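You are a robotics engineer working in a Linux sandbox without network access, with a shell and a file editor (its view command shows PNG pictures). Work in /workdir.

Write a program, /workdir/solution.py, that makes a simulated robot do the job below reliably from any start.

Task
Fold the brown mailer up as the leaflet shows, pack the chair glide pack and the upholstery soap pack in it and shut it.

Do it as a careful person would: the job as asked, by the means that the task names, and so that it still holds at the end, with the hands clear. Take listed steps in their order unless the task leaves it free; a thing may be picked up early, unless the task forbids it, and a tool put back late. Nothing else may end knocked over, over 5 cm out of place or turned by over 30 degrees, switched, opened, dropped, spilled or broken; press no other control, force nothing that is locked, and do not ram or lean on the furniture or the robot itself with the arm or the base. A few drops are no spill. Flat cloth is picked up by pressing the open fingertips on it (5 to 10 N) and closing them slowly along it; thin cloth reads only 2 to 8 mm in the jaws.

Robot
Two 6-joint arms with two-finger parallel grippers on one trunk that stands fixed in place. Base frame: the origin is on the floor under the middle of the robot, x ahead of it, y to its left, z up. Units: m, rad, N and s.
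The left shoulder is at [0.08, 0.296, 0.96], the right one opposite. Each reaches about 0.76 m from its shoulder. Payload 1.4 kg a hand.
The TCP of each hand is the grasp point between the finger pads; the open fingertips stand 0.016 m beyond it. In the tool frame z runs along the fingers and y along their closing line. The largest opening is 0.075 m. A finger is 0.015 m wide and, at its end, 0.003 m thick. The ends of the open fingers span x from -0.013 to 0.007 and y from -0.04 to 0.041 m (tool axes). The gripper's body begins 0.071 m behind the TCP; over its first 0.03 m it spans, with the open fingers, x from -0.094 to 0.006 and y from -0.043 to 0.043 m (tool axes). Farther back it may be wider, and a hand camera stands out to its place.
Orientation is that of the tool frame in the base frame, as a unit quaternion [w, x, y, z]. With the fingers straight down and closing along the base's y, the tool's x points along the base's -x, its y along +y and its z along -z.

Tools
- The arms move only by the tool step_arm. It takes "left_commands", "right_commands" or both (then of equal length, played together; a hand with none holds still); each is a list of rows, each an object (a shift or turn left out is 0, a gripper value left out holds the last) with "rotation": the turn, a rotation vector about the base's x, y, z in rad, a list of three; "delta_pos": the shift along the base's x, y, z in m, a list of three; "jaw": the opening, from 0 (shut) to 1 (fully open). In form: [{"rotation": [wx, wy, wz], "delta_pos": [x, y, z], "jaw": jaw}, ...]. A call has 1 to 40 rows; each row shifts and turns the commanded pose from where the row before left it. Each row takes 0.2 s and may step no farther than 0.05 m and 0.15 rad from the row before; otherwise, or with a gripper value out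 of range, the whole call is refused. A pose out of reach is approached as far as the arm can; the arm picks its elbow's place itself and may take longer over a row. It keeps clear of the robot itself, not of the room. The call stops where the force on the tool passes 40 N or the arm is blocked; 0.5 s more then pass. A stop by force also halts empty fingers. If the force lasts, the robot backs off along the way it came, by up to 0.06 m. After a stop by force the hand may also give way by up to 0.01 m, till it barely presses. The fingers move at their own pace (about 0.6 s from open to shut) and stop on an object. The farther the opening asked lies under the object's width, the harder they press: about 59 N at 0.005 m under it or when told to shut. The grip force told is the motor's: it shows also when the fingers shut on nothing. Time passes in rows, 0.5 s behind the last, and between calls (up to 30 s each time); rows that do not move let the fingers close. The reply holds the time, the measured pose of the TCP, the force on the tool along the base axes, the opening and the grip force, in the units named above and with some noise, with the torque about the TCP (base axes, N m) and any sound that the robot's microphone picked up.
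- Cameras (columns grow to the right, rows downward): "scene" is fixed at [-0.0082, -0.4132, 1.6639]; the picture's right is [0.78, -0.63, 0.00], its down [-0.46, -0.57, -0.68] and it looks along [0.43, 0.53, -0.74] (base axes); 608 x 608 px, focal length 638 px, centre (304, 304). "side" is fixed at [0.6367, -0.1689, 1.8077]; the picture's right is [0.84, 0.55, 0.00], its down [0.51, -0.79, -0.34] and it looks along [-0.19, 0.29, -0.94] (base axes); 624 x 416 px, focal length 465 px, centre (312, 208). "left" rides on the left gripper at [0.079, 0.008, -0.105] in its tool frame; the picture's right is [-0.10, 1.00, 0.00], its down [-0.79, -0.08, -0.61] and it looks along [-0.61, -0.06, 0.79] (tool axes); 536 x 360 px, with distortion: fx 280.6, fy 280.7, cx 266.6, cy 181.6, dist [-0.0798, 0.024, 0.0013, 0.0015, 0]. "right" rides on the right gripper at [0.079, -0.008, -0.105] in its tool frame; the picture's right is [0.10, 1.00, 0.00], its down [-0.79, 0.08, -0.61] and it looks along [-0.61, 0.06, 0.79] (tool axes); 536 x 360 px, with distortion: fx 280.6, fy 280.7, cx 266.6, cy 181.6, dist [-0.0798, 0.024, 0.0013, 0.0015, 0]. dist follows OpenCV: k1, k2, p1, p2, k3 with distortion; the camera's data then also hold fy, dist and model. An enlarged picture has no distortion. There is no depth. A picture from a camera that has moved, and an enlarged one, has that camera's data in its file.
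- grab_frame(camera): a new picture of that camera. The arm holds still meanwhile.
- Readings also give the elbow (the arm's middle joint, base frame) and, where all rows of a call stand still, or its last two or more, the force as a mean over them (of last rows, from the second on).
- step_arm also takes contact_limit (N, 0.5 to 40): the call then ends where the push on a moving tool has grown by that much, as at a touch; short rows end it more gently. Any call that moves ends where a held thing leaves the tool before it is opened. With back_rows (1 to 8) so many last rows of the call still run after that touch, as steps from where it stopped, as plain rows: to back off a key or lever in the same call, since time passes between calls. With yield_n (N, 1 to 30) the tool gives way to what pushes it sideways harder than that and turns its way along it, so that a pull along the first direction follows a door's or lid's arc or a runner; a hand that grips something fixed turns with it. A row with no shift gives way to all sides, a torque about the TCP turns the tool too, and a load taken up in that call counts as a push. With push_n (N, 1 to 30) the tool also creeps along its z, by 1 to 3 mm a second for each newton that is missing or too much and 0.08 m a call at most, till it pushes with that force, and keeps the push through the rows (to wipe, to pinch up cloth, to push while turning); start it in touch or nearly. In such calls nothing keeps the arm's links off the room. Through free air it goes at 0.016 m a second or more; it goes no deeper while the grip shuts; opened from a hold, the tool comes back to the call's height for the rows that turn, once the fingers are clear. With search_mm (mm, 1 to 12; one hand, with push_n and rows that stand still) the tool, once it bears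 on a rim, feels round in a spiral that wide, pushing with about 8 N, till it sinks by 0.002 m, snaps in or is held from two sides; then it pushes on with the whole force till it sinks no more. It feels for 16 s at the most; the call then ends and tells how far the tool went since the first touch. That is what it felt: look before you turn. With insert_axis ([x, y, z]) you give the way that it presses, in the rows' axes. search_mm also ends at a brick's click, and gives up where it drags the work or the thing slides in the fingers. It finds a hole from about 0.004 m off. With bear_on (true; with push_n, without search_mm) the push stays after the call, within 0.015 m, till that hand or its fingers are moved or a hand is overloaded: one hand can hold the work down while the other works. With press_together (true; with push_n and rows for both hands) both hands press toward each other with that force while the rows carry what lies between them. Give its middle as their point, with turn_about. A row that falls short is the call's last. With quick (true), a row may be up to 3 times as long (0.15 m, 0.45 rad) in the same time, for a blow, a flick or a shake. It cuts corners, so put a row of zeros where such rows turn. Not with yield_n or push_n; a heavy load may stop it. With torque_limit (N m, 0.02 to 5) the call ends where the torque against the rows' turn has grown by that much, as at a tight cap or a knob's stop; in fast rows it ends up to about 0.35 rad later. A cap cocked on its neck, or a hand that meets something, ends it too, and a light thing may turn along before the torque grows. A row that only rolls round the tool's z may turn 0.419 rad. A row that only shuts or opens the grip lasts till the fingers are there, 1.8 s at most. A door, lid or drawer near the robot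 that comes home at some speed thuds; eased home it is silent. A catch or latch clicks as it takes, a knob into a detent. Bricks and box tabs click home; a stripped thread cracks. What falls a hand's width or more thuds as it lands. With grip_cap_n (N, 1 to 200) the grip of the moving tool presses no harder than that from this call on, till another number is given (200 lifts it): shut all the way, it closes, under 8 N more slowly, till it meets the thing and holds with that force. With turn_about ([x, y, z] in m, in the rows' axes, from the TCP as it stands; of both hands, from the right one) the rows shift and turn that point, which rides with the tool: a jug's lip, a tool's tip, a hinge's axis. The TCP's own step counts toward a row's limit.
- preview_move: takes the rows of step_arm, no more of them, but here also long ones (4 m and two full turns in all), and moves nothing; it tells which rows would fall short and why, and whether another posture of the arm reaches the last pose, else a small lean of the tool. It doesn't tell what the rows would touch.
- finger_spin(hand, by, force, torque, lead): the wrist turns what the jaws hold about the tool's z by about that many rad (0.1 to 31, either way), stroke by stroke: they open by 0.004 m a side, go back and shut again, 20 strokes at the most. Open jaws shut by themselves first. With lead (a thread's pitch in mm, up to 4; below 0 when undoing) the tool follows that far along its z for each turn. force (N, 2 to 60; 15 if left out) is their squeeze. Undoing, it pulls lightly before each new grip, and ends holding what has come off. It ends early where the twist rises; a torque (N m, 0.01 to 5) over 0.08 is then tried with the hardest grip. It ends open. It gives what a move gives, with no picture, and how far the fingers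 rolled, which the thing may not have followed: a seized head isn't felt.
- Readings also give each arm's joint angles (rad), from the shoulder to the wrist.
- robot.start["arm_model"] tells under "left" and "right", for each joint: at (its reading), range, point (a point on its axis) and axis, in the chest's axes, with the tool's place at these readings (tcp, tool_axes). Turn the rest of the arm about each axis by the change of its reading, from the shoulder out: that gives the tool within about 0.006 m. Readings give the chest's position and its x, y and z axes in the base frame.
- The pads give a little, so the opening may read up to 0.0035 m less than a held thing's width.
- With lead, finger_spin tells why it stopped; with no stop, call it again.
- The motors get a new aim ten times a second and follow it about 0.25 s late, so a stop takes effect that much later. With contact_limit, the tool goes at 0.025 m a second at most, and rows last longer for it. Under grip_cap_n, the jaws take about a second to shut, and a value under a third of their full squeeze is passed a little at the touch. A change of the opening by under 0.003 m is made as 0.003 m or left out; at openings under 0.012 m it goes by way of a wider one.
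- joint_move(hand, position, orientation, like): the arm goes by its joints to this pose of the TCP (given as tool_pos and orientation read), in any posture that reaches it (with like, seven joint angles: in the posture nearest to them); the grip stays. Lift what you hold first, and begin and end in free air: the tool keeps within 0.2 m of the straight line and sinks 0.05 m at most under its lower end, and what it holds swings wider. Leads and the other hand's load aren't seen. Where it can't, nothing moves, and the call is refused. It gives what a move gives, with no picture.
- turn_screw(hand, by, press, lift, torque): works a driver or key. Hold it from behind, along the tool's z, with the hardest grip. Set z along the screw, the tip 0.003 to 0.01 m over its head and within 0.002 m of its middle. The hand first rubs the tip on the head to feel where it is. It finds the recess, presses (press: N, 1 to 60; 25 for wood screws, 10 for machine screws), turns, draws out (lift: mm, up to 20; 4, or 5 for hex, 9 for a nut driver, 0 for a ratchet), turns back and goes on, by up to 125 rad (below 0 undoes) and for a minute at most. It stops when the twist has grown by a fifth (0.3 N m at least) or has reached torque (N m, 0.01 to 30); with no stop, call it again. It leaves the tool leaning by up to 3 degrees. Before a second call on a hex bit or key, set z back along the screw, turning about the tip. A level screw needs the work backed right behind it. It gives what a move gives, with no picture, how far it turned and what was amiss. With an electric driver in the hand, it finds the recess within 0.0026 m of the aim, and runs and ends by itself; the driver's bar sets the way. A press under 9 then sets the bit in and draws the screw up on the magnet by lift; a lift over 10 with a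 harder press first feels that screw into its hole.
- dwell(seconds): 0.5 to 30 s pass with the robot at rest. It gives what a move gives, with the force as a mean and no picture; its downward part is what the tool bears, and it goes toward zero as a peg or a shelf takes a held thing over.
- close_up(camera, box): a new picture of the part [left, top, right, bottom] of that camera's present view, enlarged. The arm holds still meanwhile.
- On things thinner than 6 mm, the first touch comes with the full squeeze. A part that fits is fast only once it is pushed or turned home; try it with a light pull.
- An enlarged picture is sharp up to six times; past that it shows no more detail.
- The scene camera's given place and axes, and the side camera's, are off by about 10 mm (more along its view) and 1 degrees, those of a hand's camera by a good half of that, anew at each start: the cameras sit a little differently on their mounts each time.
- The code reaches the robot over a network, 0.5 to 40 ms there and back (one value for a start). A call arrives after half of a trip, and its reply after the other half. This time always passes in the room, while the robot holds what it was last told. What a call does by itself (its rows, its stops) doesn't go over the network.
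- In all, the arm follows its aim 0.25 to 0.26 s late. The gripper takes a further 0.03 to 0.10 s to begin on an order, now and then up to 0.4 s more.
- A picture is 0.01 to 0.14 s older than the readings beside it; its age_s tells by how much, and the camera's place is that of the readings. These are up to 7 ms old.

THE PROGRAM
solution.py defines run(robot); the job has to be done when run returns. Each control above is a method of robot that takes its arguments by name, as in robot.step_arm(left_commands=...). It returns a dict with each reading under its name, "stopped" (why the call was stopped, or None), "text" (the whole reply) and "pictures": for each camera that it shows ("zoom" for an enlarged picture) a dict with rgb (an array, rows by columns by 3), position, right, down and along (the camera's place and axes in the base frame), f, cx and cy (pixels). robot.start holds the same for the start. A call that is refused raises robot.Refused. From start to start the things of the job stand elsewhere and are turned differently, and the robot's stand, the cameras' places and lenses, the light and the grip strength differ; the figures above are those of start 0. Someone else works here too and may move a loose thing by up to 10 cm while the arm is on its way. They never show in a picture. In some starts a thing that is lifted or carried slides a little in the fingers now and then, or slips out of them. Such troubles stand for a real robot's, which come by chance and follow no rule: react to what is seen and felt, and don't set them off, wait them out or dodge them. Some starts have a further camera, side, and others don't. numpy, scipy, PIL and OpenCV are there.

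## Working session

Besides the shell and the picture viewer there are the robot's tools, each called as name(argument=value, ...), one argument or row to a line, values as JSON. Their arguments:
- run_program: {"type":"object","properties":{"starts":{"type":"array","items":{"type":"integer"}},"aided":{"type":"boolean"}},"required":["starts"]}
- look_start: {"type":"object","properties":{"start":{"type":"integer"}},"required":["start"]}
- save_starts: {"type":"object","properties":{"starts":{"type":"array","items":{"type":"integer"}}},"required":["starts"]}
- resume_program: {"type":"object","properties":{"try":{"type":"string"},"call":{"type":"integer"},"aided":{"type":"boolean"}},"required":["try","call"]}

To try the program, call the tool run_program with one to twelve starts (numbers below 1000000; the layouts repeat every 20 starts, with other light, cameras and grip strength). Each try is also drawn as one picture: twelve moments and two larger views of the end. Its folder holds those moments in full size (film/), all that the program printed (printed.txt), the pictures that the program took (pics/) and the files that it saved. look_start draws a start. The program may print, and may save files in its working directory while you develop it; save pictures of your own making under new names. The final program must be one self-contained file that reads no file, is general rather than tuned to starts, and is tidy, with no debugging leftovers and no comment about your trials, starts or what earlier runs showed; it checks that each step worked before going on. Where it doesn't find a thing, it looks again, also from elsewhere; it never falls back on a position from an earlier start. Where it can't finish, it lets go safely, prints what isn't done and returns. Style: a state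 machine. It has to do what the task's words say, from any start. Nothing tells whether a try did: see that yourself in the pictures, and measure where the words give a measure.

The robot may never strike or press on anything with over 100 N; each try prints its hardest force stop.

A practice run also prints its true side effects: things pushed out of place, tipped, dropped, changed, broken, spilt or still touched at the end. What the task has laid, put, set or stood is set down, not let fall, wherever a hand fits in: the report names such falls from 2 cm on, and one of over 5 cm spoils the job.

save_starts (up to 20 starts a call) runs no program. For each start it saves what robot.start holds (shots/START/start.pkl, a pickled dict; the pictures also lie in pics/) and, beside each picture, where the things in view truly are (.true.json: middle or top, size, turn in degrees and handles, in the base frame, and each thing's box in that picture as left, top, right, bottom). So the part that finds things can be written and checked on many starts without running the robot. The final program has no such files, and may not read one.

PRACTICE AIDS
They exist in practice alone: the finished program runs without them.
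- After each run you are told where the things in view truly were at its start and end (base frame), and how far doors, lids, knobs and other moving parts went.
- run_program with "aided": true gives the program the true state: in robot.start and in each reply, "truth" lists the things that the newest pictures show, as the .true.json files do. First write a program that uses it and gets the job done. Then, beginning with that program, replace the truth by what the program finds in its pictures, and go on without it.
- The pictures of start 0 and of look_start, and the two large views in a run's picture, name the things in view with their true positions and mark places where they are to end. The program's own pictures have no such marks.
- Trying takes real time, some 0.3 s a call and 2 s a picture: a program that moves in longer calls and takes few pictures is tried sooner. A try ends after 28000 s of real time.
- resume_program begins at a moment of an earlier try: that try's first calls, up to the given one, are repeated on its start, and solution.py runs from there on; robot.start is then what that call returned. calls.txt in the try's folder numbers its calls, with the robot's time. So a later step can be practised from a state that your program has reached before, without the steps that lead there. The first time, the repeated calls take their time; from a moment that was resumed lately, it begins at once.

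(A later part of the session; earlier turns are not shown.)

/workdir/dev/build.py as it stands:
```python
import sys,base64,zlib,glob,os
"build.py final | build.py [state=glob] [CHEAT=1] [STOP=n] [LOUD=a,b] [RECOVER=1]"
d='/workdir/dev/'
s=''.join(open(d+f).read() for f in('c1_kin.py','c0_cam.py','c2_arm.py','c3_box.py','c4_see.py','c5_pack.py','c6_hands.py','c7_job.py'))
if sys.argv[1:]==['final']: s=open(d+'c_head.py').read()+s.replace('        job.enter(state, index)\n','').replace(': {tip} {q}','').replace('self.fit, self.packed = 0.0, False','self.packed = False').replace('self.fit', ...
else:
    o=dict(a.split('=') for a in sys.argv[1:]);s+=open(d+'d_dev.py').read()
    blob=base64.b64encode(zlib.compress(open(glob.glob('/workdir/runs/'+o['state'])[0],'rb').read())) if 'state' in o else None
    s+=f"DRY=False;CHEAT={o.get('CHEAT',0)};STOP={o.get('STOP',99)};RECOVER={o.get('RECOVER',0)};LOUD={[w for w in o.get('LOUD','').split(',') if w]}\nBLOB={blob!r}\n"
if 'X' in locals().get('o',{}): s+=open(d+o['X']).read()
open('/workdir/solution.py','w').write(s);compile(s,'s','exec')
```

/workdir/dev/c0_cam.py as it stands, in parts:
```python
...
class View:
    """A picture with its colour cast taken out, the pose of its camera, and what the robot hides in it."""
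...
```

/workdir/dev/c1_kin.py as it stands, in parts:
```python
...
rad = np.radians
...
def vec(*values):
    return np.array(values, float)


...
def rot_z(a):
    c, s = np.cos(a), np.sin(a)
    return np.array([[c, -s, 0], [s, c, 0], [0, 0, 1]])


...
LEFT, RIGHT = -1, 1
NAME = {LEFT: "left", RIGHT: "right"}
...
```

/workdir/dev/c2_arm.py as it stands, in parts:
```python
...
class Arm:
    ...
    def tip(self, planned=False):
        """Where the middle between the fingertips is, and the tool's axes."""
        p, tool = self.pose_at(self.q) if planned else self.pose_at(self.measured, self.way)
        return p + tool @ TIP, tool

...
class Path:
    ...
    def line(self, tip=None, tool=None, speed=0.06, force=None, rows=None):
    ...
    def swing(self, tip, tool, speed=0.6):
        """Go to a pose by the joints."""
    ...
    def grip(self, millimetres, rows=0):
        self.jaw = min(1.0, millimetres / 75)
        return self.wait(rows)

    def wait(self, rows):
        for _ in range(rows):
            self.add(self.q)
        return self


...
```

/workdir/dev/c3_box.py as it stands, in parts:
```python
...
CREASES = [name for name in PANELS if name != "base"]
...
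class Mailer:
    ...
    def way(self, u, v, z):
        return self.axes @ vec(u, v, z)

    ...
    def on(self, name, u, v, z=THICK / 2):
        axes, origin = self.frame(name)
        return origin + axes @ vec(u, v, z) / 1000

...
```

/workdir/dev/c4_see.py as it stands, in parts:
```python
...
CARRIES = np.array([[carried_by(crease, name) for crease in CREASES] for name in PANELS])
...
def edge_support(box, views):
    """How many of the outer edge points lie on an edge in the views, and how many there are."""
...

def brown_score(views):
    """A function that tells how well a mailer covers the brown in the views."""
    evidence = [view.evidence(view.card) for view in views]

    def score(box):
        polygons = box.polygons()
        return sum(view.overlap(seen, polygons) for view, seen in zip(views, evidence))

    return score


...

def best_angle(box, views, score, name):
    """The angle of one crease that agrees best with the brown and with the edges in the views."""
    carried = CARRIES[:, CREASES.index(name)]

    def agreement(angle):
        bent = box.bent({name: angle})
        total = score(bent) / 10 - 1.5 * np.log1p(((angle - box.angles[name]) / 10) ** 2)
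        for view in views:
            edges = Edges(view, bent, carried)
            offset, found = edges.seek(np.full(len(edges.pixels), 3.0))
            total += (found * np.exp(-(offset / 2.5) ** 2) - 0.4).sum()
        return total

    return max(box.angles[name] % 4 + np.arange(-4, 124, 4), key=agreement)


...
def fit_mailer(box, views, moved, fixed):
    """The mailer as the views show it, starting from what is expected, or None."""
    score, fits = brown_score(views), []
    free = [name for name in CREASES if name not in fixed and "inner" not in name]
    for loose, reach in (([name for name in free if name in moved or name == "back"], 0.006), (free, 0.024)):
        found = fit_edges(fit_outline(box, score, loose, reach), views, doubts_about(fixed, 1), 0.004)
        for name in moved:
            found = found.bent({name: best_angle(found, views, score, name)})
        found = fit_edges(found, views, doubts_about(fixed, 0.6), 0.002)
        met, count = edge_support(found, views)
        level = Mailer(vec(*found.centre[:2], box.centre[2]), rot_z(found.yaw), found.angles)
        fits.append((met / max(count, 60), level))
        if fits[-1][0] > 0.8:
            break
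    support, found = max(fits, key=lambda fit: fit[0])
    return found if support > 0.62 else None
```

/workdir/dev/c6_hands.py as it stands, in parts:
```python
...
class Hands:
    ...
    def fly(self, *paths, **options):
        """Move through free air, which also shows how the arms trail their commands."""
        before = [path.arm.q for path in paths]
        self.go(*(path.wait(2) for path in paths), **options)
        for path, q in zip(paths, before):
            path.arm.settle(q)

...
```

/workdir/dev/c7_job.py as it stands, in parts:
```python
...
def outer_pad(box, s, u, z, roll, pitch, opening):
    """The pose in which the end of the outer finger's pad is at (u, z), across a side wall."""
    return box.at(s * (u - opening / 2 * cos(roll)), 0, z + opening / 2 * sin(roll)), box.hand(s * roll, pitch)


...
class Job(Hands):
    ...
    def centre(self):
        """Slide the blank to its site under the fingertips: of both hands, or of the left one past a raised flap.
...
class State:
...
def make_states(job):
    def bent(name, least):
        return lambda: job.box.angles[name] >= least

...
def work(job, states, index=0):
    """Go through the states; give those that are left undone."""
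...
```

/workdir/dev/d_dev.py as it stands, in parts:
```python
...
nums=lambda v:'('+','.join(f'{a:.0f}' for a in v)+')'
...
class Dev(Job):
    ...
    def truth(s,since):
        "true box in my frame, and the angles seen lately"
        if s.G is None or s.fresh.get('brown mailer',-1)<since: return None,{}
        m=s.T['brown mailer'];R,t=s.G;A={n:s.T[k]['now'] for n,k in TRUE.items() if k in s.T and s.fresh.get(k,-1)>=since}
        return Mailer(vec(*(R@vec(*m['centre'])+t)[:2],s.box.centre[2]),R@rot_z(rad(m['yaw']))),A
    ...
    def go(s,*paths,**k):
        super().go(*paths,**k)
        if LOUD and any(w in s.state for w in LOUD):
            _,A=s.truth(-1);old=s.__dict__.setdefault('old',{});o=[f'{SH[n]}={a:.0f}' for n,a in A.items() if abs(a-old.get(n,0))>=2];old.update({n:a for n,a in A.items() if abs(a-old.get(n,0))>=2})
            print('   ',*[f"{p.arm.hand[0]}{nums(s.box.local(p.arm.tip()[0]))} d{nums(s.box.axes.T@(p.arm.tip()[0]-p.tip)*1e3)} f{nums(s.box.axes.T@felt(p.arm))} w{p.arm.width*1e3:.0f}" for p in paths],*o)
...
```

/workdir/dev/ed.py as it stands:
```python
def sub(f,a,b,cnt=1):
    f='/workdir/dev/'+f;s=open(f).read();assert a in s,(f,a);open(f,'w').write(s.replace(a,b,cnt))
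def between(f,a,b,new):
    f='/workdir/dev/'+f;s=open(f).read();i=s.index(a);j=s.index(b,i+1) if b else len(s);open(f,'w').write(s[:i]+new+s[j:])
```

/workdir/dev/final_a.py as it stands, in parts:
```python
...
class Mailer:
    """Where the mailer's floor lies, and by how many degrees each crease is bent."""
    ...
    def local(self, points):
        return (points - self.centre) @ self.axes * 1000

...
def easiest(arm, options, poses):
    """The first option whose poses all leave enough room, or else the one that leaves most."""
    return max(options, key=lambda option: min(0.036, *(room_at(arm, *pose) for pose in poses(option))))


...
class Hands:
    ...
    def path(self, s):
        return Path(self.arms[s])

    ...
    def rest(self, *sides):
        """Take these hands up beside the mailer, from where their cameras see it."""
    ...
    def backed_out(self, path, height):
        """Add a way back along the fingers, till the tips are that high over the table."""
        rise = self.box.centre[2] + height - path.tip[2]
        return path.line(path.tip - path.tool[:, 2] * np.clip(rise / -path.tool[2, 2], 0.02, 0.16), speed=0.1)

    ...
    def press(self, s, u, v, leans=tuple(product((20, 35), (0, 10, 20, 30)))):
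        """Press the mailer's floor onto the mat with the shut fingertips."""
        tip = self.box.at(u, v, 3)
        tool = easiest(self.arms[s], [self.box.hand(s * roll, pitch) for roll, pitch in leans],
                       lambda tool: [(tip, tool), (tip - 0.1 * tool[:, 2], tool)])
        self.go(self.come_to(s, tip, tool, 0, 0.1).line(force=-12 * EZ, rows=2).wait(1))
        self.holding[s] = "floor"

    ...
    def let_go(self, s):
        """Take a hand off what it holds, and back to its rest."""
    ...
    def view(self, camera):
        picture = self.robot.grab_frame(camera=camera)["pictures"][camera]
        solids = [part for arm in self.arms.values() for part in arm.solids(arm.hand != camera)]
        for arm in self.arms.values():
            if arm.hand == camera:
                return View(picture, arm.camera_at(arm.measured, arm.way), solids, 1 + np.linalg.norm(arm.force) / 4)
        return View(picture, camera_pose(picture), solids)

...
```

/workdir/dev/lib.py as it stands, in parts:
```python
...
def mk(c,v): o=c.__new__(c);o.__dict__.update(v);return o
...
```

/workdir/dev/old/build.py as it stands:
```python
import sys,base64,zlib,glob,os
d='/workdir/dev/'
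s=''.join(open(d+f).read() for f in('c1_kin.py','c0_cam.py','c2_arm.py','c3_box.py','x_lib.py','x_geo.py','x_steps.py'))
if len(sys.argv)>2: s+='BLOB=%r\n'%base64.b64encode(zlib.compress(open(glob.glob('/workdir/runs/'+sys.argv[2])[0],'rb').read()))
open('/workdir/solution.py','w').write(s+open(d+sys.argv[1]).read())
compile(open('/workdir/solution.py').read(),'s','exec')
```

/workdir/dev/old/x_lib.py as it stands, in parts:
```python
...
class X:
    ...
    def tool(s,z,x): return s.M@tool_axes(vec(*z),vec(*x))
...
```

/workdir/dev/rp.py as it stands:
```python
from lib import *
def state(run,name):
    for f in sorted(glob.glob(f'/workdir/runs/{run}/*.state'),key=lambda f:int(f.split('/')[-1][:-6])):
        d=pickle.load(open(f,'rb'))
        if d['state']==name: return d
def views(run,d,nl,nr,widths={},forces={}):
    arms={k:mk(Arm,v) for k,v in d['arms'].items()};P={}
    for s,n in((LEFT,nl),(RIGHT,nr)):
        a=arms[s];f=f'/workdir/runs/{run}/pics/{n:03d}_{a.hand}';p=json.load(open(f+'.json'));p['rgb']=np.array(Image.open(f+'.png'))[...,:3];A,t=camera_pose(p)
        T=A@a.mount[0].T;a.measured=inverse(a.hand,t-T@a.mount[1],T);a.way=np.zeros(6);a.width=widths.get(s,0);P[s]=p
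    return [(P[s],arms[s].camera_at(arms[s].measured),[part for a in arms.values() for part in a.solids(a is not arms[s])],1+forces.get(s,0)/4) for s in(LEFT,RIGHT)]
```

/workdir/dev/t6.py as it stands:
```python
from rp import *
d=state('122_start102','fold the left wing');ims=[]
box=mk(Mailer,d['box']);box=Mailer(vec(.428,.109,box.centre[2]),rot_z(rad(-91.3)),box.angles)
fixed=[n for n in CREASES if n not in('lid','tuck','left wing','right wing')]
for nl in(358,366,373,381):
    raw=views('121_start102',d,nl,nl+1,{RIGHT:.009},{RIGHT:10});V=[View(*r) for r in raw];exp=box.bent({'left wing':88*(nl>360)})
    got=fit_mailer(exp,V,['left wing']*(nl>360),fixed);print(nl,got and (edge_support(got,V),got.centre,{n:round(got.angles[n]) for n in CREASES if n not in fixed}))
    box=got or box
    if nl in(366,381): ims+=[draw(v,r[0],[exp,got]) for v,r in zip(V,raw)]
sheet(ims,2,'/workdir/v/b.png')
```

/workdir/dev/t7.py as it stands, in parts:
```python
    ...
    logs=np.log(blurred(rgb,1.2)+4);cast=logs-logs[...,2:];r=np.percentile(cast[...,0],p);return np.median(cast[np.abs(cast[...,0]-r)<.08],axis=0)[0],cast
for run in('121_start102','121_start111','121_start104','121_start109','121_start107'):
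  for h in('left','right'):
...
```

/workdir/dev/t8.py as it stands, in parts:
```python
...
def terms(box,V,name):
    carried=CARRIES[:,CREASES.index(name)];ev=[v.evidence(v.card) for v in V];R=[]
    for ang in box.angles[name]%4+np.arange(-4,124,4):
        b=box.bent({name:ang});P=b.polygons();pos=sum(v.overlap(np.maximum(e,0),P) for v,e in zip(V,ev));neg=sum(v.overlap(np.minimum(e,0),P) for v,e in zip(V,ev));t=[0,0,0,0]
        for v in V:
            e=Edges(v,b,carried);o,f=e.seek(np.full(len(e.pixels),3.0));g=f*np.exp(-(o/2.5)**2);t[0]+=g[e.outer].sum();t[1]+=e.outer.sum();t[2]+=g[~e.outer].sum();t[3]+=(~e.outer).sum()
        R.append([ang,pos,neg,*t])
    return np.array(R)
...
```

```bash
cd /workdir/dev; cat > t10.py <<'E'
from rp import *
from t8 import terms
import lib
d=state('122_start102','fold the left wing')
box=mk(Mailer,d['box']);box=Mailer(vec(.428,.109,box.centre[2]),rot_z(rad(-91.3)),box.angles)
fixed=[n for n in CREASES if n not in('lid','tuck','left wing','right wing')]
def best(box,V,score,name):
    T=terms(box,V,name);a=T[:,0]
    for wp in(1,.5,.3,0):
        s=(wp*T[:,1]+T[:,2])/10+T[:,3]-.4*T[:,4]+T[:,5]-.4*T[:,6]-1.5*np.log1p(((a-box.angles[name])/10)**2)
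        print('  wp',wp,'a0',round(box.angles[name]),'best',round(a[s.argmax()]),'low',s[a<30].max().round(1),'high',s[a>75].max().round(1))
    print(T[[1,2,3,22,23,24]].round(0))
    return 90
lib.best_angle=best
for nl in(358,366,373,381):
    raw=views('121_start102',d,nl,nl+1,{RIGHT:.009},{RIGHT:10});V=[View(*r) for r in raw];exp=box.bent({'left wing':88*(nl>360)})
    got=fit_mailer(exp,V,['left wing']*(nl>360),fixed);print(nl,got and (edge_support(got,V),got.centre,{n:round(got.angles[n]) for n in CREASES if n not in fixed}))
    box=got or box
E
python3 build.py >/dev/null; python3 t10.py; cat lib.py
```

```text
358 ((np.int64(230), np.int64(320)), array([0.426, 0.114, 0.742]), {'lid': 2, 'tuck': 1, 'right wing': -1, 'left wing': 2})
  wp 1 a0 91 best 7 low 2402.6 high 2390.0
  wp 0.5 a0 91 best 91 low 1123.0 high 1139.8
  wp 0.3 a0 91 best 91 low 611.4 high 639.8
  wp 0 a0 91 best 91 low -148.2 high -110.4
[[    3. 25605. -1448.     9.    45.     0.     0.]
 [    7. 25593. -1427.     9.    42.     0.     0.]
 [   11. 25557. -1405.     8.    42.     0.     0.]
 [   87. 25022. -1064.    13.    35.     4.    33.]
 [   91. 25004. -1057.    14.    35.     8.    33.]
 [   95. 24973. -1052.    12.    36.     4.    33.]]
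  wp 1 a0 86 best 6 low 2396.2 high 2380.2
  wp 0.5 a0 86 best 90 low 1119.4 high 1133.3
  wp 0.3 a0 86 best 90 low 610.5 high 634.6
  wp 0 a0 86 best 90 low -147.7 high -113.6
[[    2. 25540. -1447.     9.    45.     0.     0.]
 [    6. 25534. -1431.     9.    42.     0.     0.]
 [   10. 25495. -1407.     8.    42.     0.     0.]
 [   86. 24955. -1075.    14.    35.     5.    33.]
 [   90. 24938. -1067.    12.    36.     9.    33.]
 [   94. 24908. -1063.    10.    36.     5.    33.]]
366 ((np.int64(276), np.int64(381)), array([0.427, 0.107, 0.742]), {'lid': 0, 'tuck': 0, 'right wing': -1, 'left wing': 90})
  wp 1 a0 88 best 0 low 2394.2 high 2379.3
  wp 0.5 a0 88 best 96 low 1113.6 high 1126.9
  wp 0.3 a0 88 best 100 low 601.5 high 627.3
  wp 0 a0 88 best 124 low -158.0 high -115.4
[[    4. 25646. -1573.    11.    45.     0.     0.]
 [    8. 25611. -1539.    10.    43.     0.     0.]
 [   12. 25569. -1536.     8.    42.     0.     0.]
 [   88. 25043. -1155.     9.    35.     7.    33.]
 [   92. 25022. -1152.    12.    36.     4.    33.]
 [   96. 24992. -1143.    16.    37.     4.    33.]]
  wp 1 a0 88 best 4 low 2397.0 high 2382.4
  wp 0.5 a0 88 best 96 low 1115.1 high 1129.3
  wp 0.3 a0 88 best 96 low 603.1 high 628.9
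  wp 0 a0 88 best 124 low -157.0 high -114.8
[[    4. 25670. -1570.    11.    44.     0.     0.]
 [    8. 25635. -1537.    11.    43.     0.     0.]
 [   12. 25577. -1530.     8.    42.     0.     0.]
 [   88. 25063. -1149.    10.    35.     6.    33.]
 [   92. 25042. -1146.    13.    36.     4.    33.]
 [   96. 25015. -1138.    18.    37.     3.    33.]]
373 ((np.int64(285), np.int64(384)), array([0.427, 0.105, 0.742]), {'lid': -1, 'tuck': 1, 'right wing': -1, 'left wing': 90})
  wp 1 a0 84 best 4 low 2394.0 high 2378.0
  wp 0.5 a0 84 best 96 low 1112.3 high 1128.0
  wp 0.3 a0 84 best 100 low 602.0 high 628.8
  wp 0 a0 84 best 120 low -157.0 high -116.4
[[    0. 25640. -1580.    12.    46.     0.     0.]
 [    4. 25635. -1561.    10.    43.     0.     0.]
 [    8. 25594. -1545.     9.    43.     0.     0.]
 [   84. 25042. -1166.    11.    34.     6.    33.]
 [   88. 25026. -1157.    11.    35.     6.    33.]
 [   92. 25005. -1147.    10.    36.     5.    33.]]
  wp 1 a0 84 best 4 low 2393.8 high 2378.0
  wp 0.5 a0 84 best 96 low 1112.4 high 1127.9
  wp 0.3 a0 84 best 100 low 602.0 high 628.8
  wp 0 a0 84 best 120 low -156.8 high -115.7
[[    0. 25634. -1577.    12.    46.     0.     0.]
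 [    4. 25627. -1558.    10.    43.     0.     0.]
 [    8. 25586. -1542.     9.    43.     0.     0.]
 [   84. 25034. -1163.    11.    34.     6.    33.]
 [   88. 25018. -1155.    11.    35.     6.    33.]
 [   92. 24997. -1144.    10.    36.     6.    33.]]
381 ((np.int64(285), np.int64(382)), array([0.427, 0.104, 0.742]), {'lid': -1, 'tuck': 1, 'right wing': -1, 'left wing': 90})
import sys,pickle,os,glob,json,zlib,time,numpy as np
from PIL import Image
exec(compile(''.join(open('/workdir/dev/'+f).read() for f in('c1_kin.py','c0_cam.py','c2_arm.py','c3_box.py','c4_see.py','c5_pack.py','c6_hands.py','c7_job.py')),'all','exec'))
np.set_printoptions(precision=3,suppress=True,linewidth=200)
def mk(c,v): o=c.__new__(c);o.__dict__.update(v);return o
def load(f): return pickle.loads(zlib.decompress(open(f,'rb').read()))
def draw(view,raw,boxes,scale=1.5):
    im=np.clip(undistorted(raw)[0]*1.3,0,255).astype(np.uint8);im[view.free<.5]//=2
    im=cv2.resize(im,None,fx=scale,fy=scale,interpolation=cv2.INTER_CUBIC)
    for b,c in zip(boxes,((255,0,0),(0,255,0),(0,128,255))):
        if b is None: continue
        e=Edges(view,b);off,found=e.seek(np.full(len(e.pixels),3.0))
        for p,o,f,out in zip(e.pixels,off,found,e.outer): cv2.circle(im,tuple(int(x) for x in p*scale),1,c if f and abs(o)<2 or c==(255,0,0) else (255,255,0) if out else (255,0,255),-1)
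    return im
def sheet(ims,cols,name='/workdir/v/a.png'):
    h=max(i.shape[0] for i in ims);w=max(i.shape[1] for i in ims);S=np.zeros((h*((len(ims)-1)//cols+1),w*cols,3),np.uint8)
    for k,i in enumerate(ims): S[k//cols*h:k//cols*h+i.shape[0],k%cols*w:k%cols*w+i.shape[1]]=i
    Image.fromarray(S).save(name)
def picview(d,arms=None):
    p=json.load(open(d+'.json'));p['rgb']=np.array(Image.open(d+'.png'))[...,:3];A,t=camera_pose(p);parts_=[]
    h=d.split('_')[-1]
    if h in('left','right'):
        arm=Arm(h,pickle.load(open('/workdir/shots/10/start.pkl','rb')));T=A@arm.mount[0].T;P=t-T@arm.mount[1]
        parts_=[P+c@T.T for c in [part*(1,s,1) for part in FINGER for s in(1,-1)]+[PALM]]
    v=View(p,(A,t),parts_);v.pic=p;return v
```

View /workdir/runs/123_start111/pics/129_left.png

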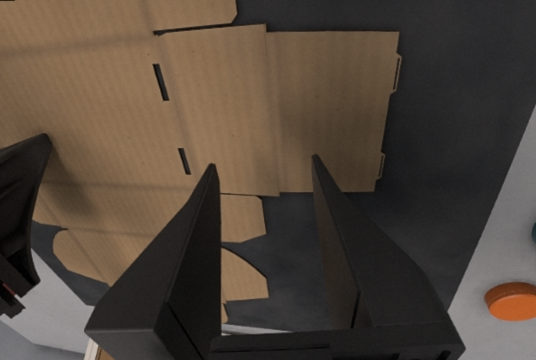

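```bash
cd /workdir/dev; python3 - <<'E'
from ed import sub
sub('c4_see.py','''def brown_score(views):
    """A function that tells how well a mailer covers the brown in the views."""
    evidence = [view.evidence(view.card) for view in views]
''','''def brown_score(views, worth=1.0):
    """A function that tells how well a mailer covers the brown in the views; worth: of brown against other colours."""
    evidence = [np.minimum(seen, worth * seen) if worth < 1 else seen
                for seen in (view.evidence(view.card) for view in views)]
''')
E
python3 - <<'E'
import sys;sys.path.insert(0,'/workdir/dev')
from ed import sub
f='/workdir/dev/c4_see.py'
sub(f,'''    evidence = [np.minimum(seen, worth * seen) if worth < 1 else seen
                for seen in (view.evidence(view.card) for view in views)]
''','''    evidence = [view.evidence(view.card) for view in views]
    evidence = [np.where(seen > 0, worth * seen, seen) for seen in evidence]
''')
sub(f,'''def best_angle(box, views, score, name):
    """The angle of one crease that agrees best with the brown and with the edges in the views."""
    carried = CARRIES[:, CREASES.index(name)]
''','''def best_angle(box, views, name):
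    """The angle of one crease that agrees best with the views; other things are brown too, so brown counts little."""
    carried, score = CARRIES[:, CREASES.index(name)], brown_score(views, 0.35)
''')
sub(f,"best_angle(found, views, score, name)","best_angle(found, views, name)")
E
python3 t6.py; sed -n 88,104p ../runs/121_start111/calls.txt | cut -c1-600; cat c2_arm.py
```

```text
358 ((np.int64(230), np.int64(320)), array([0.426, 0.114, 0.742]), {'lid': 2, 'tuck': 1, 'right wing': -1, 'left wing': 2})
366 ((np.int64(263), np.int64(361)), array([0.427, 0.107, 0.742]), {'lid': 0, 'tuck': 2, 'right wing': -1, 'left wing': 6})
373 ((np.int64(268), np.int64(366)), array([0.427, 0.105, 0.742]), {'lid': -1, 'tuck': 2, 'right wing': 0, 'left wing': 4})
381 ((np.int64(269), np.int64(364)), array([0.427, 0.104, 0.742]), {'lid': -1, 'tuck': 2, 'right wing': 0, 'left wing': 4})
88 254.8 s step_arm
89 257.5 s step_arm
90 257.5 s grab_frame
91 257.6 s grab_frame
92 261.1 s step_arm
93 269.8 s step_arm
94 275.9 s step_arm
95 278.8 s step_arm
96 278.8 s grab_frame
97 278.9 s grab_frame
98 282.9 s step_arm
99 291.6 s step_arm
100 297.7 s step_arm
101 300.9 s step_arm
102 300.9 s grab_frame
103 301.0 s grab_frame
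104 305.7 s step_arm
# ------------------------------------------------------------------- arms

ROW_TIME = 0.2
STIFFNESS = vec(80, 80, 80, 10, 10, 10)
FARTHEST_AIM = 0.08    # with its aim farther beyond the hand, the robot takes the arm for blocked
STRETCHED = 0.7        # with its elbow straighter than this, an arm does not follow its commands exactly
TIP = vec(-0.002, 0, 0.016)


def block(xs, ys, zs):
    return np.array([(x, y, z) for x in xs for y in ys for z in zs], float)


# The shape of the hand in tool axes, and the thickness of the arm.
FINGER = [np.vstack([block((-0.008, 0.005), (0, 0.002), [0.016]), block((-0.036, 0.007), (0, 0.008), [-0.013])]),
          np.vstack([block((-0.036, 0.007), (0, 0.008), [-0.013]), block((-0.085, 0.008), (0, 0.022), [-0.055])])]
PALM = block((-0.09, 0.008), (-0.062, 0.062), (-0.056, -0.075))
WRIST = [block((-0.094, 0.008), (-0.06, 0.06), (-0.07, -0.125)), block((-0.08, -0.005), (-0.04, 0.04), (-0.12, -0.21)),
         block((0, 0.1), (-0.02, 0.02), (-0.09, -0.145))]
BALL = block(*[(-0.035, 0.035)] * 3)

# What sets the true hand apart from its reading, and how large each part may be.
ERROR_SPREAD = np.concatenate([
    [0.012] * 3, [0.015] * 3,                    # shift and turn of the arm's foot
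    [0.012, 0.015, 0.015, 0.04, 0.04, 0.015],    # joint offsets
    [0, 0.001, 0.002, 0.01, 0.01, 0],            # sag per N m
    [0.001] * 6,                                 # backlash
    [0.006] * 6,                                 # scale of the joint readings
    [0.005] * 3, [0.01] * 3]) + 1e-6             # shift and turn of the hand camera
ERROR_MEAN = np.zeros(36)
ERROR_MEAN[18:24] = -0.0015

# How far each joint stays behind its aim: friction, friction per N m, droop per N m, and offset.
LAG_MEAN = np.array([[5.8, 1.5, 0, 0.5], [7, 1.55, 0.5, -7], [9, 1.1, -1, 1],
                     [10, 7, -4, 2.5], [10.7, 15, -7.5, 1.8], [10.6, 10, 0, 0]]) / 1000
LAG_SPREAD = np.array([[1, 0, 0, 1], [1.5, 0.2, 0.4, 3], [1.5, 0.2, 0.5, 3],
                       [1.5, 3, 2, 2], [1.5, 3, 2, 1], [1, 0, 0, 2]]) / 1000
LAG_SCATTER = vec(2.5, 3.6, 5, 4.5, 2.5, 3.2) / 1000


class Unfinished(Exception):
    """A step that cannot be done or did not work."""


class Stopped(Unfinished):
    """A motion that the robot broke off."""


class Arm:
    """One arm: its calibration, its friction and the pose that it was last told."""

    def __init__(self, hand, reply):
        self.hand = hand
        self.errors = ERROR_MEAN.copy()
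        self.lag = LAG_MEAN.copy()
        self.lag_doubt = np.array([np.diag(row ** 2) for row in LAG_SPREAD])
        self.read(reply)
        self.q = self.measured.copy()
        self.way = np.zeros(6)
        self.aim = self.q
        self.astray = False
        self.force = np.zeros(3)
        self.jaw = min(1.0, self.width / 0.075)
        self.told = self.reading
        picture = reply["pictures"][hand]
        axes, place = camera_pose(picture)
        self.mount = self.told[1].T @ axes, self.told[1].T @ (place - self.told[0])

    def read(self, reply):
        self.measured = vec(*reply[self.hand + "_joint angles"])[[0, 1, 3, 4, 5, 6]]
        self.width = reply[self.hand + "_gripper_width"]
        self.reading = vec(*reply[self.hand + "_tool_pos"]), from_quaternion(reply[self.hand + "_orientation"])

    def pose_at(self, q, way=0.0, errors=None, gravity=None):
        """The true pose of the tool at these joint readings."""
        e = self.errors if errors is None else errors
        gravity = gravity_torques(self.hand, q) if gravity is None else gravity
        true_q = q + e[6:12] + e[12:18] * gravity + e[18:24] * way + e[24:30] * (q - Q_MIDDLE)
        p, tool = chain(self.hand, true_q)[2:]
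        root, lean = arm_root(self.hand), turn(e[3:6])
        return root + e[:3] + lean @ (p - root), lean @ tool

    def camera_at(self, q, way=0.0, errors=None, gravity=None):
        e = self.errors if errors is None else errors
        p, tool = self.pose_at(q, way, e, gravity)
        return tool @ turn(e[33:36]) @ self.mount[0], p + tool @ (self.mount[1] + e[30:33])

    def tip(self, planned=False):
        """Where the middle between the fingertips is, and the tool's axes."""
        p, tool = self.pose_at(self.q) if planned else self.pose_at(self.measured, self.way)
        return p + tool @ TIP, tool

    def solids(self, with_arm):
        """Clouds of points, each round a convex part of the hand or the arm."""
        p, tool = self.pose_at(self.measured, self.way)
        clouds = [(part + (0, self.width / 2, 0)) * (1, s, 1) for part in FINGER for s in (1, -1)]
        clouds = [p + part @ tool.T for part in clouds + [PALM] + (WRIST if with_arm else [])]
        if with_arm:
            joints, axes = chain(self.hand, self.measured)[:2]
            clouds.append(joints[4] + 0.06 * SIDE[self.hand] * axes[4] + BALL)
            clouds += [np.linspace(a + BALL, b + BALL, 6).reshape(-1, 3) for a, b in zip(joints[1:4], joints[2:5])]
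        return clouds

    def joints_for(self, tip, tool):
        """The joint readings that put the fingertips there, or None."""
        p = tip - tool @ TIP
        aim_p, aim_tool = p, tool
        q = inverse(self.hand, p, tool)
        if q is None:
            aim_p = p + 0.03 * unit(arm_root(self.hand) - p)
        for _ in range(4):
            q = inverse(self.hand, aim_p, aim_tool)
            if q is None:
                return None
            got_p, got_tool = self.pose_at(q)
            aim_p, aim_tool = aim_p + p - got_p, tool @ got_tool.T @ aim_tool
        return q

    def joints_near(self, tip, tool):
        """The joint readings for a pose; at the edge of its reach the hand leans a little."""
        axes = [unit(np.cross(-tool[:, 2], arm_root(self.hand) - tip))]
        for lean in np.arange(0, 15, 1.5):
            q = max((self.joints_for(tip, turn(rad(lean) * axis) @ tool) for axis in axes), key=joint_margin)
            if joint_margin(q) > 0:
                return q
            axes[1:] = [*tool.T, *-tool.T]
        raise Unfinished(f"a place is out of the {self.hand} hand's reach: {tip} {q}")

    def lag_terms(self, torque=0.0):
        gravity = gravity_torques(self.hand, self.q)
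        return np.column_stack([self.way, self.way * np.abs(torque - gravity), gravity, np.ones(6)])

    def settle(self, before):
        """Learn from a motion through free air that began at these joint angles."""
        if self.q[2] < STRETCHED:
            return
        missed_by = np.linalg.norm(self.tip()[0] - self.tip(planned=True)[0])
        if self.astray or missed_by > 0.008 or np.abs(self.q - self.measured).max() > 0.03:
            self.told = chain(self.hand, self.aim - self.q + self.measured)[2:]
            self.astray = False
            return
        for j, terms in enumerate(self.lag_terms()):
            if abs(self.way[j]) == 1 and abs(self.q[j] - before[j]) > 0.015:
                miss = self.aim[j] - self.measured[j] - terms @ self.lag[j]
                spread = self.lag_doubt[j] @ terms
                variance = terms @ spread + LAG_SCATTER[j] ** 2
                if miss * miss < 12 * variance:
                    self.lag[j] += spread * miss / variance
                    self.lag_doubt[j] -= np.outer(spread, spread) / variance

    def give_in(self):
        """Take the place where the arm has come to rest as its plan."""
        self.q, self.force = self.measured.copy(), np.zeros(3)

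    def advance(self, q, jaw, force):
        """The pose to tell the arm so that its joints go on to q and it pushes with that force."""
        self.way = np.clip(self.way + (q - self.q) / 0.0015, -1, 1)
        self.q, self.jaw, self.force = q, jaw, force
        points, axes, p, tool = chain(self.hand, q)
        levers = np.cross(axes, p + tool @ TIP - points)
        torque = levers @ force
        torque *= FARTHEST_AIM / max(np.linalg.norm(torque / STIFFNESS @ levers), FARTHEST_AIM)
        aim = q + (self.lag_terms(torque) * self.lag).sum(1) + torque / STIFFNESS
        aim = np.clip(aim, Q_LOW + 0.012, Q_HIGH - 0.012)
        self.aim = aim
        return *chain(self.hand, aim)[2:], jaw


class Path:
    """A motion of one arm, laid out as joint angles for every row."""

    def __init__(self, arm):
        self.arm = arm
        self.rows = []
        self.q, self.jaw, self.force = arm.q, arm.jaw, arm.force
        self.tip, self.tool = arm.tip(planned=True)

    def add(self, q, force=None):
        self.q = q
        self.force = self.force if force is None else force
        self.rows.append((q, self.jaw, self.force))

    def line(self, tip=None, tool=None, speed=0.06, force=None, rows=None):
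        tip = self.tip if tip is None else tip
        tool = self.tool if tool is None else tool
        start_force = self.force
        force = start_force if force is None else np.asarray(force, float)
        rotation = turn_of(tool @ self.tool.T)
        length = max(np.linalg.norm(tip - self.tip), 0.15 * np.linalg.norm(rotation))
        count = rows or max(1, int(np.ceil(length / (speed * ROW_TIME))))
        for f in parts(count):
            q = self.arm.joints_near(self.tip + f * (tip - self.tip), turn(f * rotation) @ self.tool)
            self.add(q, start_force + f * (force - start_force))
        self.tip, self.tool = tip, tool
        return self

    def reachable_part(self, tip):
        """Go toward a place as far as the arm reaches."""
        for point in np.linspace(self.tip, tip, 8)[1:]:
            if joint_margin(self.arm.joints_for(point, self.tool)) <= 0:
                break
            self.line(point, rows=1)
        return self

    def swing(self, tip, tool, speed=0.6):
        """Go to a pose by the joints."""
        start, q = self.q, self.arm.joints_near(tip, tool)
        count = int(np.abs((q - start) * [1.5, 1.5, 1.3, 1, 1, 0.7]).max() / (speed * ROW_TIME)) + 2
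        for f in parts(count):
            self.add(start + (q - start) * (0.6 * f + 0.4 * f * f * (3 - 2 * f)))
        self.tip, self.tool = tip, tool
        return self

    def swivel(self, point, rotation, rows):
        """Turn the hand about a point."""
        tip, tool = self.tip, self.tool
        for f in parts(rows):
            self.line(point + turn(f * rotation) @ (tip - point), turn(f * rotation) @ tool)
        return self

    def travel(self, tip, tool, speed=0.6):
        """Turn as in a swing, but keep the fingertips at least as high as on the straight way."""
        start, first = self.tip, len(self.rows)
        self.swing(tip, tool, speed)
        count = len(self.rows) - first
        for k in range(count - 1):
            q, jaw, force = self.rows[first + k]
            axes = self.arm.pose_at(q)[1]
            f = (k + 1) / count
            straight = self.arm.joints_for(start + (tip - start) * (0.6 * f + 0.4 * f * f * (3 - 2 * f)), axes)
            if joint_margin(straight) > 0:
                self.rows[first + k] = straight, jaw, force
        return self

    def grip(self, millimetres, rows=0):
        self.jaw = min(1.0, millimetres / 75)
        return self.wait(rows)

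    def wait(self, rows):
        for _ in range(rows):
            self.add(self.q)
        return self


def rows_between(start, goals):
    """Rows that lead one or both hands through the goals: their commands, their poses and their goals' numbers."""
    commands = {hand + "_commands": [] for hand in start}
    poses, numbers = [start], []
    for k, goal in enumerate(goals):
        steps = {hand: (p - poses[-1][hand][0], turn_of(tool @ poses[-1][hand][1].T))
                 for hand, (p, tool, _) in goal.items()}
        cuts = 1 + int(max(max(np.linalg.norm(d) / 0.049, np.linalg.norm(w) / 0.148) for d, w in steps.values()))
        if len(numbers) + cuts > 40:
            break
        for hand, (shift, rotation) in steps.items():
            row = {"delta_pos": (shift / cuts).tolist(), "rotation": (rotation / cuts).tolist(),
                   "jaw": float(goal[hand][2])}
            commands[hand + "_commands"] += [row] * cuts
        poses += [{hand: (goal[hand][0] - (1 - f) * shift, turn((f - 1) * rotation) @ goal[hand][1])
                   for hand, (shift, rotation) in steps.items()} for f in parts(cuts)]
        numbers += [k] * cuts
    return commands, poses[1:], numbers


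def row_named(message, count):
    """The index of the row that a message names, or else of the last one."""
    row = re.search(r"row (\d+)", message)
    return min(int(row.group(1)), count) - 1 if row else count - 1


def play(robot, arms, *paths, may_lose=False, **options):
    """Run the paths of one or both arms together."""
    count = max(len(path.rows) for path in paths)
    for path in paths:
        path.wait(count - len(path.rows))
    goals = [{path.arm.hand: path.arm.advance(*path.rows[k]) for path in paths} for k in range(count)]
    moving = [path.arm for path in paths]
    while goals:
        commands, poses, numbers = rows_between({arm.hand: arm.told for arm in moving}, goals)
        reply = robot.step_arm(**commands, **options)
        for arm in arms:
            arm.read(reply)
        if not reply["stopped"]:
            # A row that falls short is the call's last.
            short = " ".join(str(reply[key]) for key in reply if "hand out of reach" in key)
            last = row_named(short, len(numbers))
            for arm in moving:
                arm.told, arm.astray = poses[last][arm.hand], arm.astray or bool(short)
            goals = goals[numbers[last] + 1:]
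            continue
        # A stop takes the aim of both arms back to where they are, and with it their push.
        for arm in arms:
            arm.told, arm.astray = arm.reading, True
        if not (may_lose and "left the tool" in reply["stopped"]):
            for arm in arms:
                arm.give_in()
            raise Stopped("a motion was stopped: " + reply["stopped"])
        for arm in arms:
            if arm not in moving:
                play(robot, arms, Path(arm).wait(2), may_lose=True)
        goals = goals[numbers[row_named(reply["stopped"], len(numbers))]:]
    return reply

Traceback (most recent call last):
  File "<stdin>", line 4, in <module>
  File "/workdir/dev/ed.py", line 2, in sub
    f='/workdir/dev/'+f;s=open(f).read();assert a in s,(f,a);open(f,'w').write(s.replace(a,b,cnt))
                          ~~~~^^^
FileNotFoundError: [Errno 2] No such file or directory: '/workdir/dev//workdir/dev/c4_see.py'
```

```bash
cd /workdir/dev; python3 - <<'E'
from ed import sub
f='c4_see.py'
sub(f,'''    evidence = [np.minimum(seen, worth * seen) if worth < 1 else seen
                for seen in (view.evidence(view.card) for view in views)]
''','''    evidence = [view.evidence(view.card) for view in views]
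    evidence = [np.where(seen > 0, worth * seen, seen) for seen in evidence]
''')
sub(f,'''def best_angle(box, views, score, name):
    """The angle of one crease that agrees best with the brown and with the edges in the views."""
    carried = CARRIES[:, CREASES.index(name)]
''','''def best_angle(box, views, name):
    """The angle of one crease that agrees best with the views; other things are brown too, so brown counts little."""
    carried, score = CARRIES[:, CREASES.index(name)], brown_score(views, 0.35)
''')
sub(f,"best_angle(found, views, score, name)","best_angle(found, views, name)")
E
python3 t6.py; pkill -f t8.py; grep -n "crease the" -A3 ../runs/122_start111/printed.txt | head -40; cat ../runs/121_start111/printed.txt; ls ../runs/121_start111 ../runs/121_start111/pics | head -80
```

```text
358 ((np.int64(230), np.int64(320)), array([0.426, 0.114, 0.742]), {'lid': 2, 'tuck': 1, 'right wing': -1, 'left wing': 2})
366 ((np.int64(275), np.int64(381)), array([0.427, 0.107, 0.742]), {'lid': 0, 'tuck': 0, 'right wing': -1, 'left wing': 90})
373 ((np.int64(278), np.int64(384)), array([0.427, 0.106, 0.742]), {'lid': -1, 'tuck': 1, 'right wing': -1, 'left wing': 100})
381 ((np.int64(293), np.int64(384)), array([0.427, 0.104, 0.742]), {'lid': -1, 'tuck': 1, 'right wing': -1, 'left wing': 98})
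8:[3] crease the right flap call 64 t180
9-  look28 302/373 moved(1,1)y-0.1 rt=2 ri=-5 | err(1,-1)y0.0 rt:-0
10:[3] crease the right flap call 73 t208
11-  look29 292/364 moved(-0,-0)y-0.0 rt=29 | err(1,-1)y-0.0 rt:25 ri:1
12-[4] raise the right flap call 80 t232
13-  look30 511/541 moved(-1,-1)y0.2 rt=49 ri=-2 | err(-1,-2)y0.2 rt:50
--
16:[6] crease the left flap call 96 t274
17-  look32 271/327 moved(-1,1)y0.2 lt=0 | err(-1,-2)y-0.3 ri:1 lt:-0
18:[6] crease the left flap call 105 t303
19-  look33 264/316 moved(-1,0)y0.1 lt=23 | err(-1,-1)y-0.2 rt:48 ri:1 lt:22
20-[7] raise the left flap call 112 t326
21-  look34 493/541 moved(2,-0)y-0.1 rt=48 ri=-3 lt=49 li=2 | err(1,-1)y-0.3 lt:50
Not done: crease the left flap; raise the left flap; fold the front and back walls; fold the left back ear; fold the left front ear; fold the left flap; stand the back wall up for the left wall; lock the left wall; fold the right back ear; fold the right front ear; fold the right flap; stand the back wall up for the right wall; lock the right wall; pack the chair glide pack; pack the upholstery soap pack; fold the left wing; fold the tuck flap; fold the right wing; shut the lid; press the lid home
../runs/121_start111:
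calls.txt
film
film.png
pics
printed.txt
solution.py

../runs/121_start111/pics:
000_left.json
000_left.png
000_right.json
000_right.png
000_scene.json
000_scene.png
000_side.json
000_side.png
003_left.json
003_left.png
006_left.json
006_left.png
008_left.json
008_left.png
011_left.json
011_left.png
015_right.json
015_right.png
018_right.json
018_right.png
022_right.json
022_right.png
031_left.json
031_left.png
032_right.json
032_right.png
036_left.json
036_left.png
038_left.json
038_left.png
041_left.json
041_left.png
043_left.json
043_left.png
046_left.json
046_left.png
048_left.json
048_left.png
051_left.json
051_left.png
053_left.json
053_left.png
057_right.json
057_right.png
060_right.json
060_right.png
062_right.json
062_right.png
065_right.json
065_right.png
068_right.json
068_right.png
070_right.json
070_right.png
073_right.json
073_right.png
075_right.json
075_right.png
079_left.json
079_left.png
080_right.json
080_right.png
089_left.json
089_left.png
090_right.json
090_right.png
099_left.json
099_left.png
100_right.json
100_right.png
106_left.json
```

```bash
cd /workdir/dev; cat c3_box.py | sed -n 1,109p; cat build.py
```

```text
# ----------------------------------------------------------------- mailer
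# The blank is laid out in millimetres: u to the right, v toward the lid.

THICK = 3.0
EAR = [(90.3, 59.5), (137.7, 59.5), (141.9, 63.5), (141.9, 101.2), (116.9, 115.2), (90.3, 117)]
WING = [(82.5 + 53.2 * t, 122 + 46.6 * t * t) for t in np.linspace(0, 1, 7)] + [(135.7, 204), (82.5, 222.8)]
TUCK = [(77.2, 229.5)] + [(57.2 + 20 * np.cos(a), 266 + 20 * np.sin(a)) for a in np.linspace(0, HALF_PI, 5)]
SLOTS = [[(u + a, v + b) for a, b in ((-2.2, -11.7), (-2.2, 11.7), (2.2, 11.7), (2.2, -11.7))]
         for u in (-86.3, 86.3) for v in (-29.7, 29.7)]
FRONT = [(0, -108), (5.5, -109.5), (9.5, -113.5), (11, -119), (90.3, -119), (90.3, -56.5)]


def mirrored(half):
    return half + [(-u, v) for u, v in half[::-1] if u]


def make_panels():
    """For each panel: its parent, a point on its crease, the way away from the crease, its outline."""
    panels = {
        "base": (None, (0, 0), (0, 1), mirrored([(93.3, -56.5), (93.3, 56.5)])),
        "front": ("base", (0, -56.5), (0, -1), mirrored(FRONT)),
        "back": ("base", (0, 56.5), (0, 1), mirrored([(90.3, 56.5), (90.3, 119.4)])),
        "lid": ("back", (0, 119.4), (0, 1), mirrored([(82.5, 119.4), (82.5, 229.5)])),
        "tuck": ("lid", (0, 229.5), (0, 1), mirrored(TUCK))}
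    for side, s in (("right", 1), ("left", -1)):
        for name, parent, crease, outline in (
                ("front ear", "front", 90.3, [(u, -v) for u, v in EAR[::-1]]),
                ("back ear", "back", 90.3, EAR),
                ("wing", "lid", 82.5, WING),
                ("outer", "base", 93.3, [(93.3, -57.8), (156.3, -57.8), (156.3, 57.8), (93.3, 57.8)]),
                ("top", side + " outer", 156.3, [(156.3, -53.9), (163.2, -53.6), (163.2, 53.6), (156.3, 53.9)]),
                ("inner", side + " top", 163.2, [(163.2, -53.6), (223, -50.6), (223, 50.6), (163.2, 53.6)])):
            panels[f"{side} {name}"] = parent, (s * crease, 0), (s, 0), [(s * u, v) for u, v in outline[::s]]
    return {name: (parent, vec(*point, THICK / 2), vec(*away, 0), np.array(outline))
            for name, (parent, point, away, outline) in panels.items()}


PANELS = make_panels()
CREASES = [name for name in PANELS if name != "base"]


def panel_frame(name, angles):
    """The turn and shift that take the flat blank's points to where this panel stands."""
    parent, point, away, _ = PANELS[name]
    if parent is None:
        return np.eye(3), np.zeros(3)
    axes, shift = panel_frame(parent, angles)
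    fold = turn(np.cross(away, EZ) * rad(angles[name]))
    return axes @ fold, shift + axes @ (point - fold @ point)


class Mailer:
    """Where the mailer's floor lies, and by how many degrees each crease is bent."""

    def __init__(self, centre, axes, angles=None):
        self.centre, self.axes = centre, axes
        self.angles = {**dict.fromkeys(CREASES, 0.0), **(angles or {})}

    @property
    def yaw(self):
        return np.arctan2(self.axes[1, 0], self.axes[0, 0])

    def bent(self, angles):
        return Mailer(self.centre, self.axes, {**self.angles, **angles})

    def moved(self, shift, rotation=(0, 0, 0)):
        return Mailer(self.centre + shift, turn(rotation) @ self.axes, self.angles)

    def toward(self, other, part):
        return self.moved(part * (other.centre - self.centre), part * turn_of(other.axes @ self.axes.T))

    def at(self, u, v, z):
        return self.centre + self.axes @ vec(u, v, z) / 1000

    def way(self, u, v, z):
        return self.axes @ vec(u, v, z)

    def local(self, points):
        return (points - self.centre) @ self.axes * 1000

    def frame(self, name):
        """The panel's axes, and the place of the flat blank's origin in the panel's plane."""
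        axes, shift = panel_frame(name, self.angles)
        return self.axes @ axes, self.at(*shift)

    def on(self, name, u, v, z=THICK / 2):
        axes, origin = self.frame(name)
        return origin + axes @ vec(u, v, z) / 1000

    def polygons(self):
        frames = [(self.frame(name), PANELS[name][3]) for name in PANELS]
        return [origin + (outline @ axes[:, :2].T + axes[:, 2] * THICK / 2) / 1000
                for (axes, origin), outline in frames]

    def walls_toward(self, eye):
        """The panels that stand between an eye and the inside of the folded mailer."""
        sides = [np.prod((np.array([eye, self.at(0, 0, 15)]) - origin) @ axes[:, 2])
                 for axes, origin in map(self.frame, PANELS)]
        return [polygon for polygon, side in zip(self.polygons(), sides) if side < 0]

    def hand(self, roll, pitch, spin=0.0):
        """Tool axes: leant to the right by roll and to the front by pitch, and spun round the fingers."""
        return self.axes @ rot_y(rad(roll)) @ rot_x(rad(pitch)) @ rot_z(rad(spin) + HALF_PI) @ DOWN

    def flap(self, s):
        """How far the inner wall of this side is bent against the outer one."""
        return self.angles[NAME[s] + " top"] + self.angles[NAME[s] + " inner"]


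import sys,base64,zlib,glob,os
"build.py final | build.py [state=glob] [CHEAT=1] [STOP=n] [LOUD=a,b] [RECOVER=1]"
d='/workdir/dev/'
s=''.join(open(d+f).read() for f in('c1_kin.py','c0_cam.py','c2_arm.py','c3_box.py','c4_see.py','c5_pack.py','c6_hands.py','c7_job.py'))
if sys.argv[1:]==['final']: s=open(d+'c_head.py').read()+s.replace('        job.enter(state, index)\n','').replace(': {tip} {q}','').replace('self.fit, self.packed = 0.0, False','self.packed = False').replace('self.fit','fit').replace('states, index=0):','states):').replace('    names = [state.name for state in states]','    names, index = [state.name for state in states], 0')+open(d+'c8_run.py').read()
else:
    o=dict(a.split('=') for a in sys.argv[1:]);s+=open(d+'d_dev.py').read()
    blob=base64.b64encode(zlib.compress(open(glob.glob('/workdir/runs/'+o['state'])[0],'rb').read())) if 'state' in o else None
    s+=f"DRY=False;CHEAT={o.get('CHEAT',0)};STOP={o.get('STOP',99)};RECOVER={o.get('RECOVER',0)};LOUD={[w for w in o.get('LOUD','').split(',') if w]}\nBLOB={blob!r}\n"
if 'X' in locals().get('o',{}): s+=open(d+o['X']).read()
open('/workdir/solution.py','w').write(s);compile(s,'s','exec')
```

```bash
cd /workdir/dev; cat > x7.py <<'E'

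def experiment(job):
    import io,contextlib
    try:
        with contextlib.redirect_stdout(io.StringIO()): work(job,make_states(job))
    except Halt: pass
    A0=[(228,0,0,2.5,4),(223,0,4,2,5),(223,-1,3,7,3),(222,-1,6,7,2),(222,0,5,1,2),(221,14,4.2,0,2)]
    V={'A':(7,229,A0),
       'far':(7,235,[(234,0,0,2.5,4),(223,0,4,2,7)]+A0[2:]),
       'slow':(7,229,A0[:4]+[(222,0,6,1,2),(222,5,6,0,4),(221,14,4.2,0,2)]),
       'hard':(7,229,A0[:3]+[(222,-1,9,7,2),(222,0,9,1,2),(221,14,7,0,2)]),
       'r15':(15,229,A0),
       'r0':(0,229,A0),
       'deep':(7,233,[(232,0,0,6,4),(223,0,6,6,6),(222,0,9,6,2),(222,0,7,0,3),(221,14,4.2,0,2)]),
       'A2':(7,229,A0)}
    try:
      for s in (RIGHT,LEFT):
        job.press(-s,-s*30,10);box=job.box;n=NAME[s];o=[]
        pitch=easiest(job.arms[s],(0,10,20,30),lambda pitch:[outer_pad(box,s,u,z,7,pitch,45) for u,z in((229,0),(135,40),(200,100))])
        def state():
            true,A=job.truth(-1);true=true.bent(A);tip,tool=job.arms[s].tip();y=tool[:,1]*np.sign(tool[:,1]@box.way(s,0,0));p=true.local(tip+y*job.arms[s].width/2);e=true.local(true.on(n+' inner',s*223,0))
            return f'{e[2]-1.5:.0f}({s*p[0]:.0f},{p[2]:.0f})'
        job.fly(job.path(s).grip(45).swing(*outer_pad(box,s,229,70,7,pitch,45)))
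        job.robot.grab_frame(camera=n)
        for name,(roll,u0,stroke) in list(V.items())+[('split',(7,229,A0))]:
            box=job.box=job.truth(-1)[0]
            pad=lambda u,z:outer_pad(box,s,u,z,roll,pitch,45)
            job.fly(job.path(s).line(*pad(u0,45)))
            path=job.path(s).line(*pad(u0,8)).wait(1);t=name+' '
            for u,z,inward,down,rows in stroke:
                path.line(*pad(u,z),force=box.way(-s*inward,0,-down),rows=rows)
                if name=='split': job.go(path);path=job.path(s);t+=state()
            if name!='split': job.go(path);t+=state()
            o.append(t)
            job.go(job.path(s).line(*pad(224,8),force=np.zeros(3),rows=3).line(*pad(236,8),rows=3).line(*pad(236,30)))
        print(n,'pitch',pitch,' '.join(o),nums([job.truth(-1)[1][n+k] for k in(' outer',' top',' inner')]))
        job.go(job.backed_out(job.path(s),0.1));job.rest(s);job.let_go(-s)
    except Exception: print(traceback.format_exc()[-500:])
E
python3 build.py STOP=3 X=x7.py
```

```text
(no output)
```

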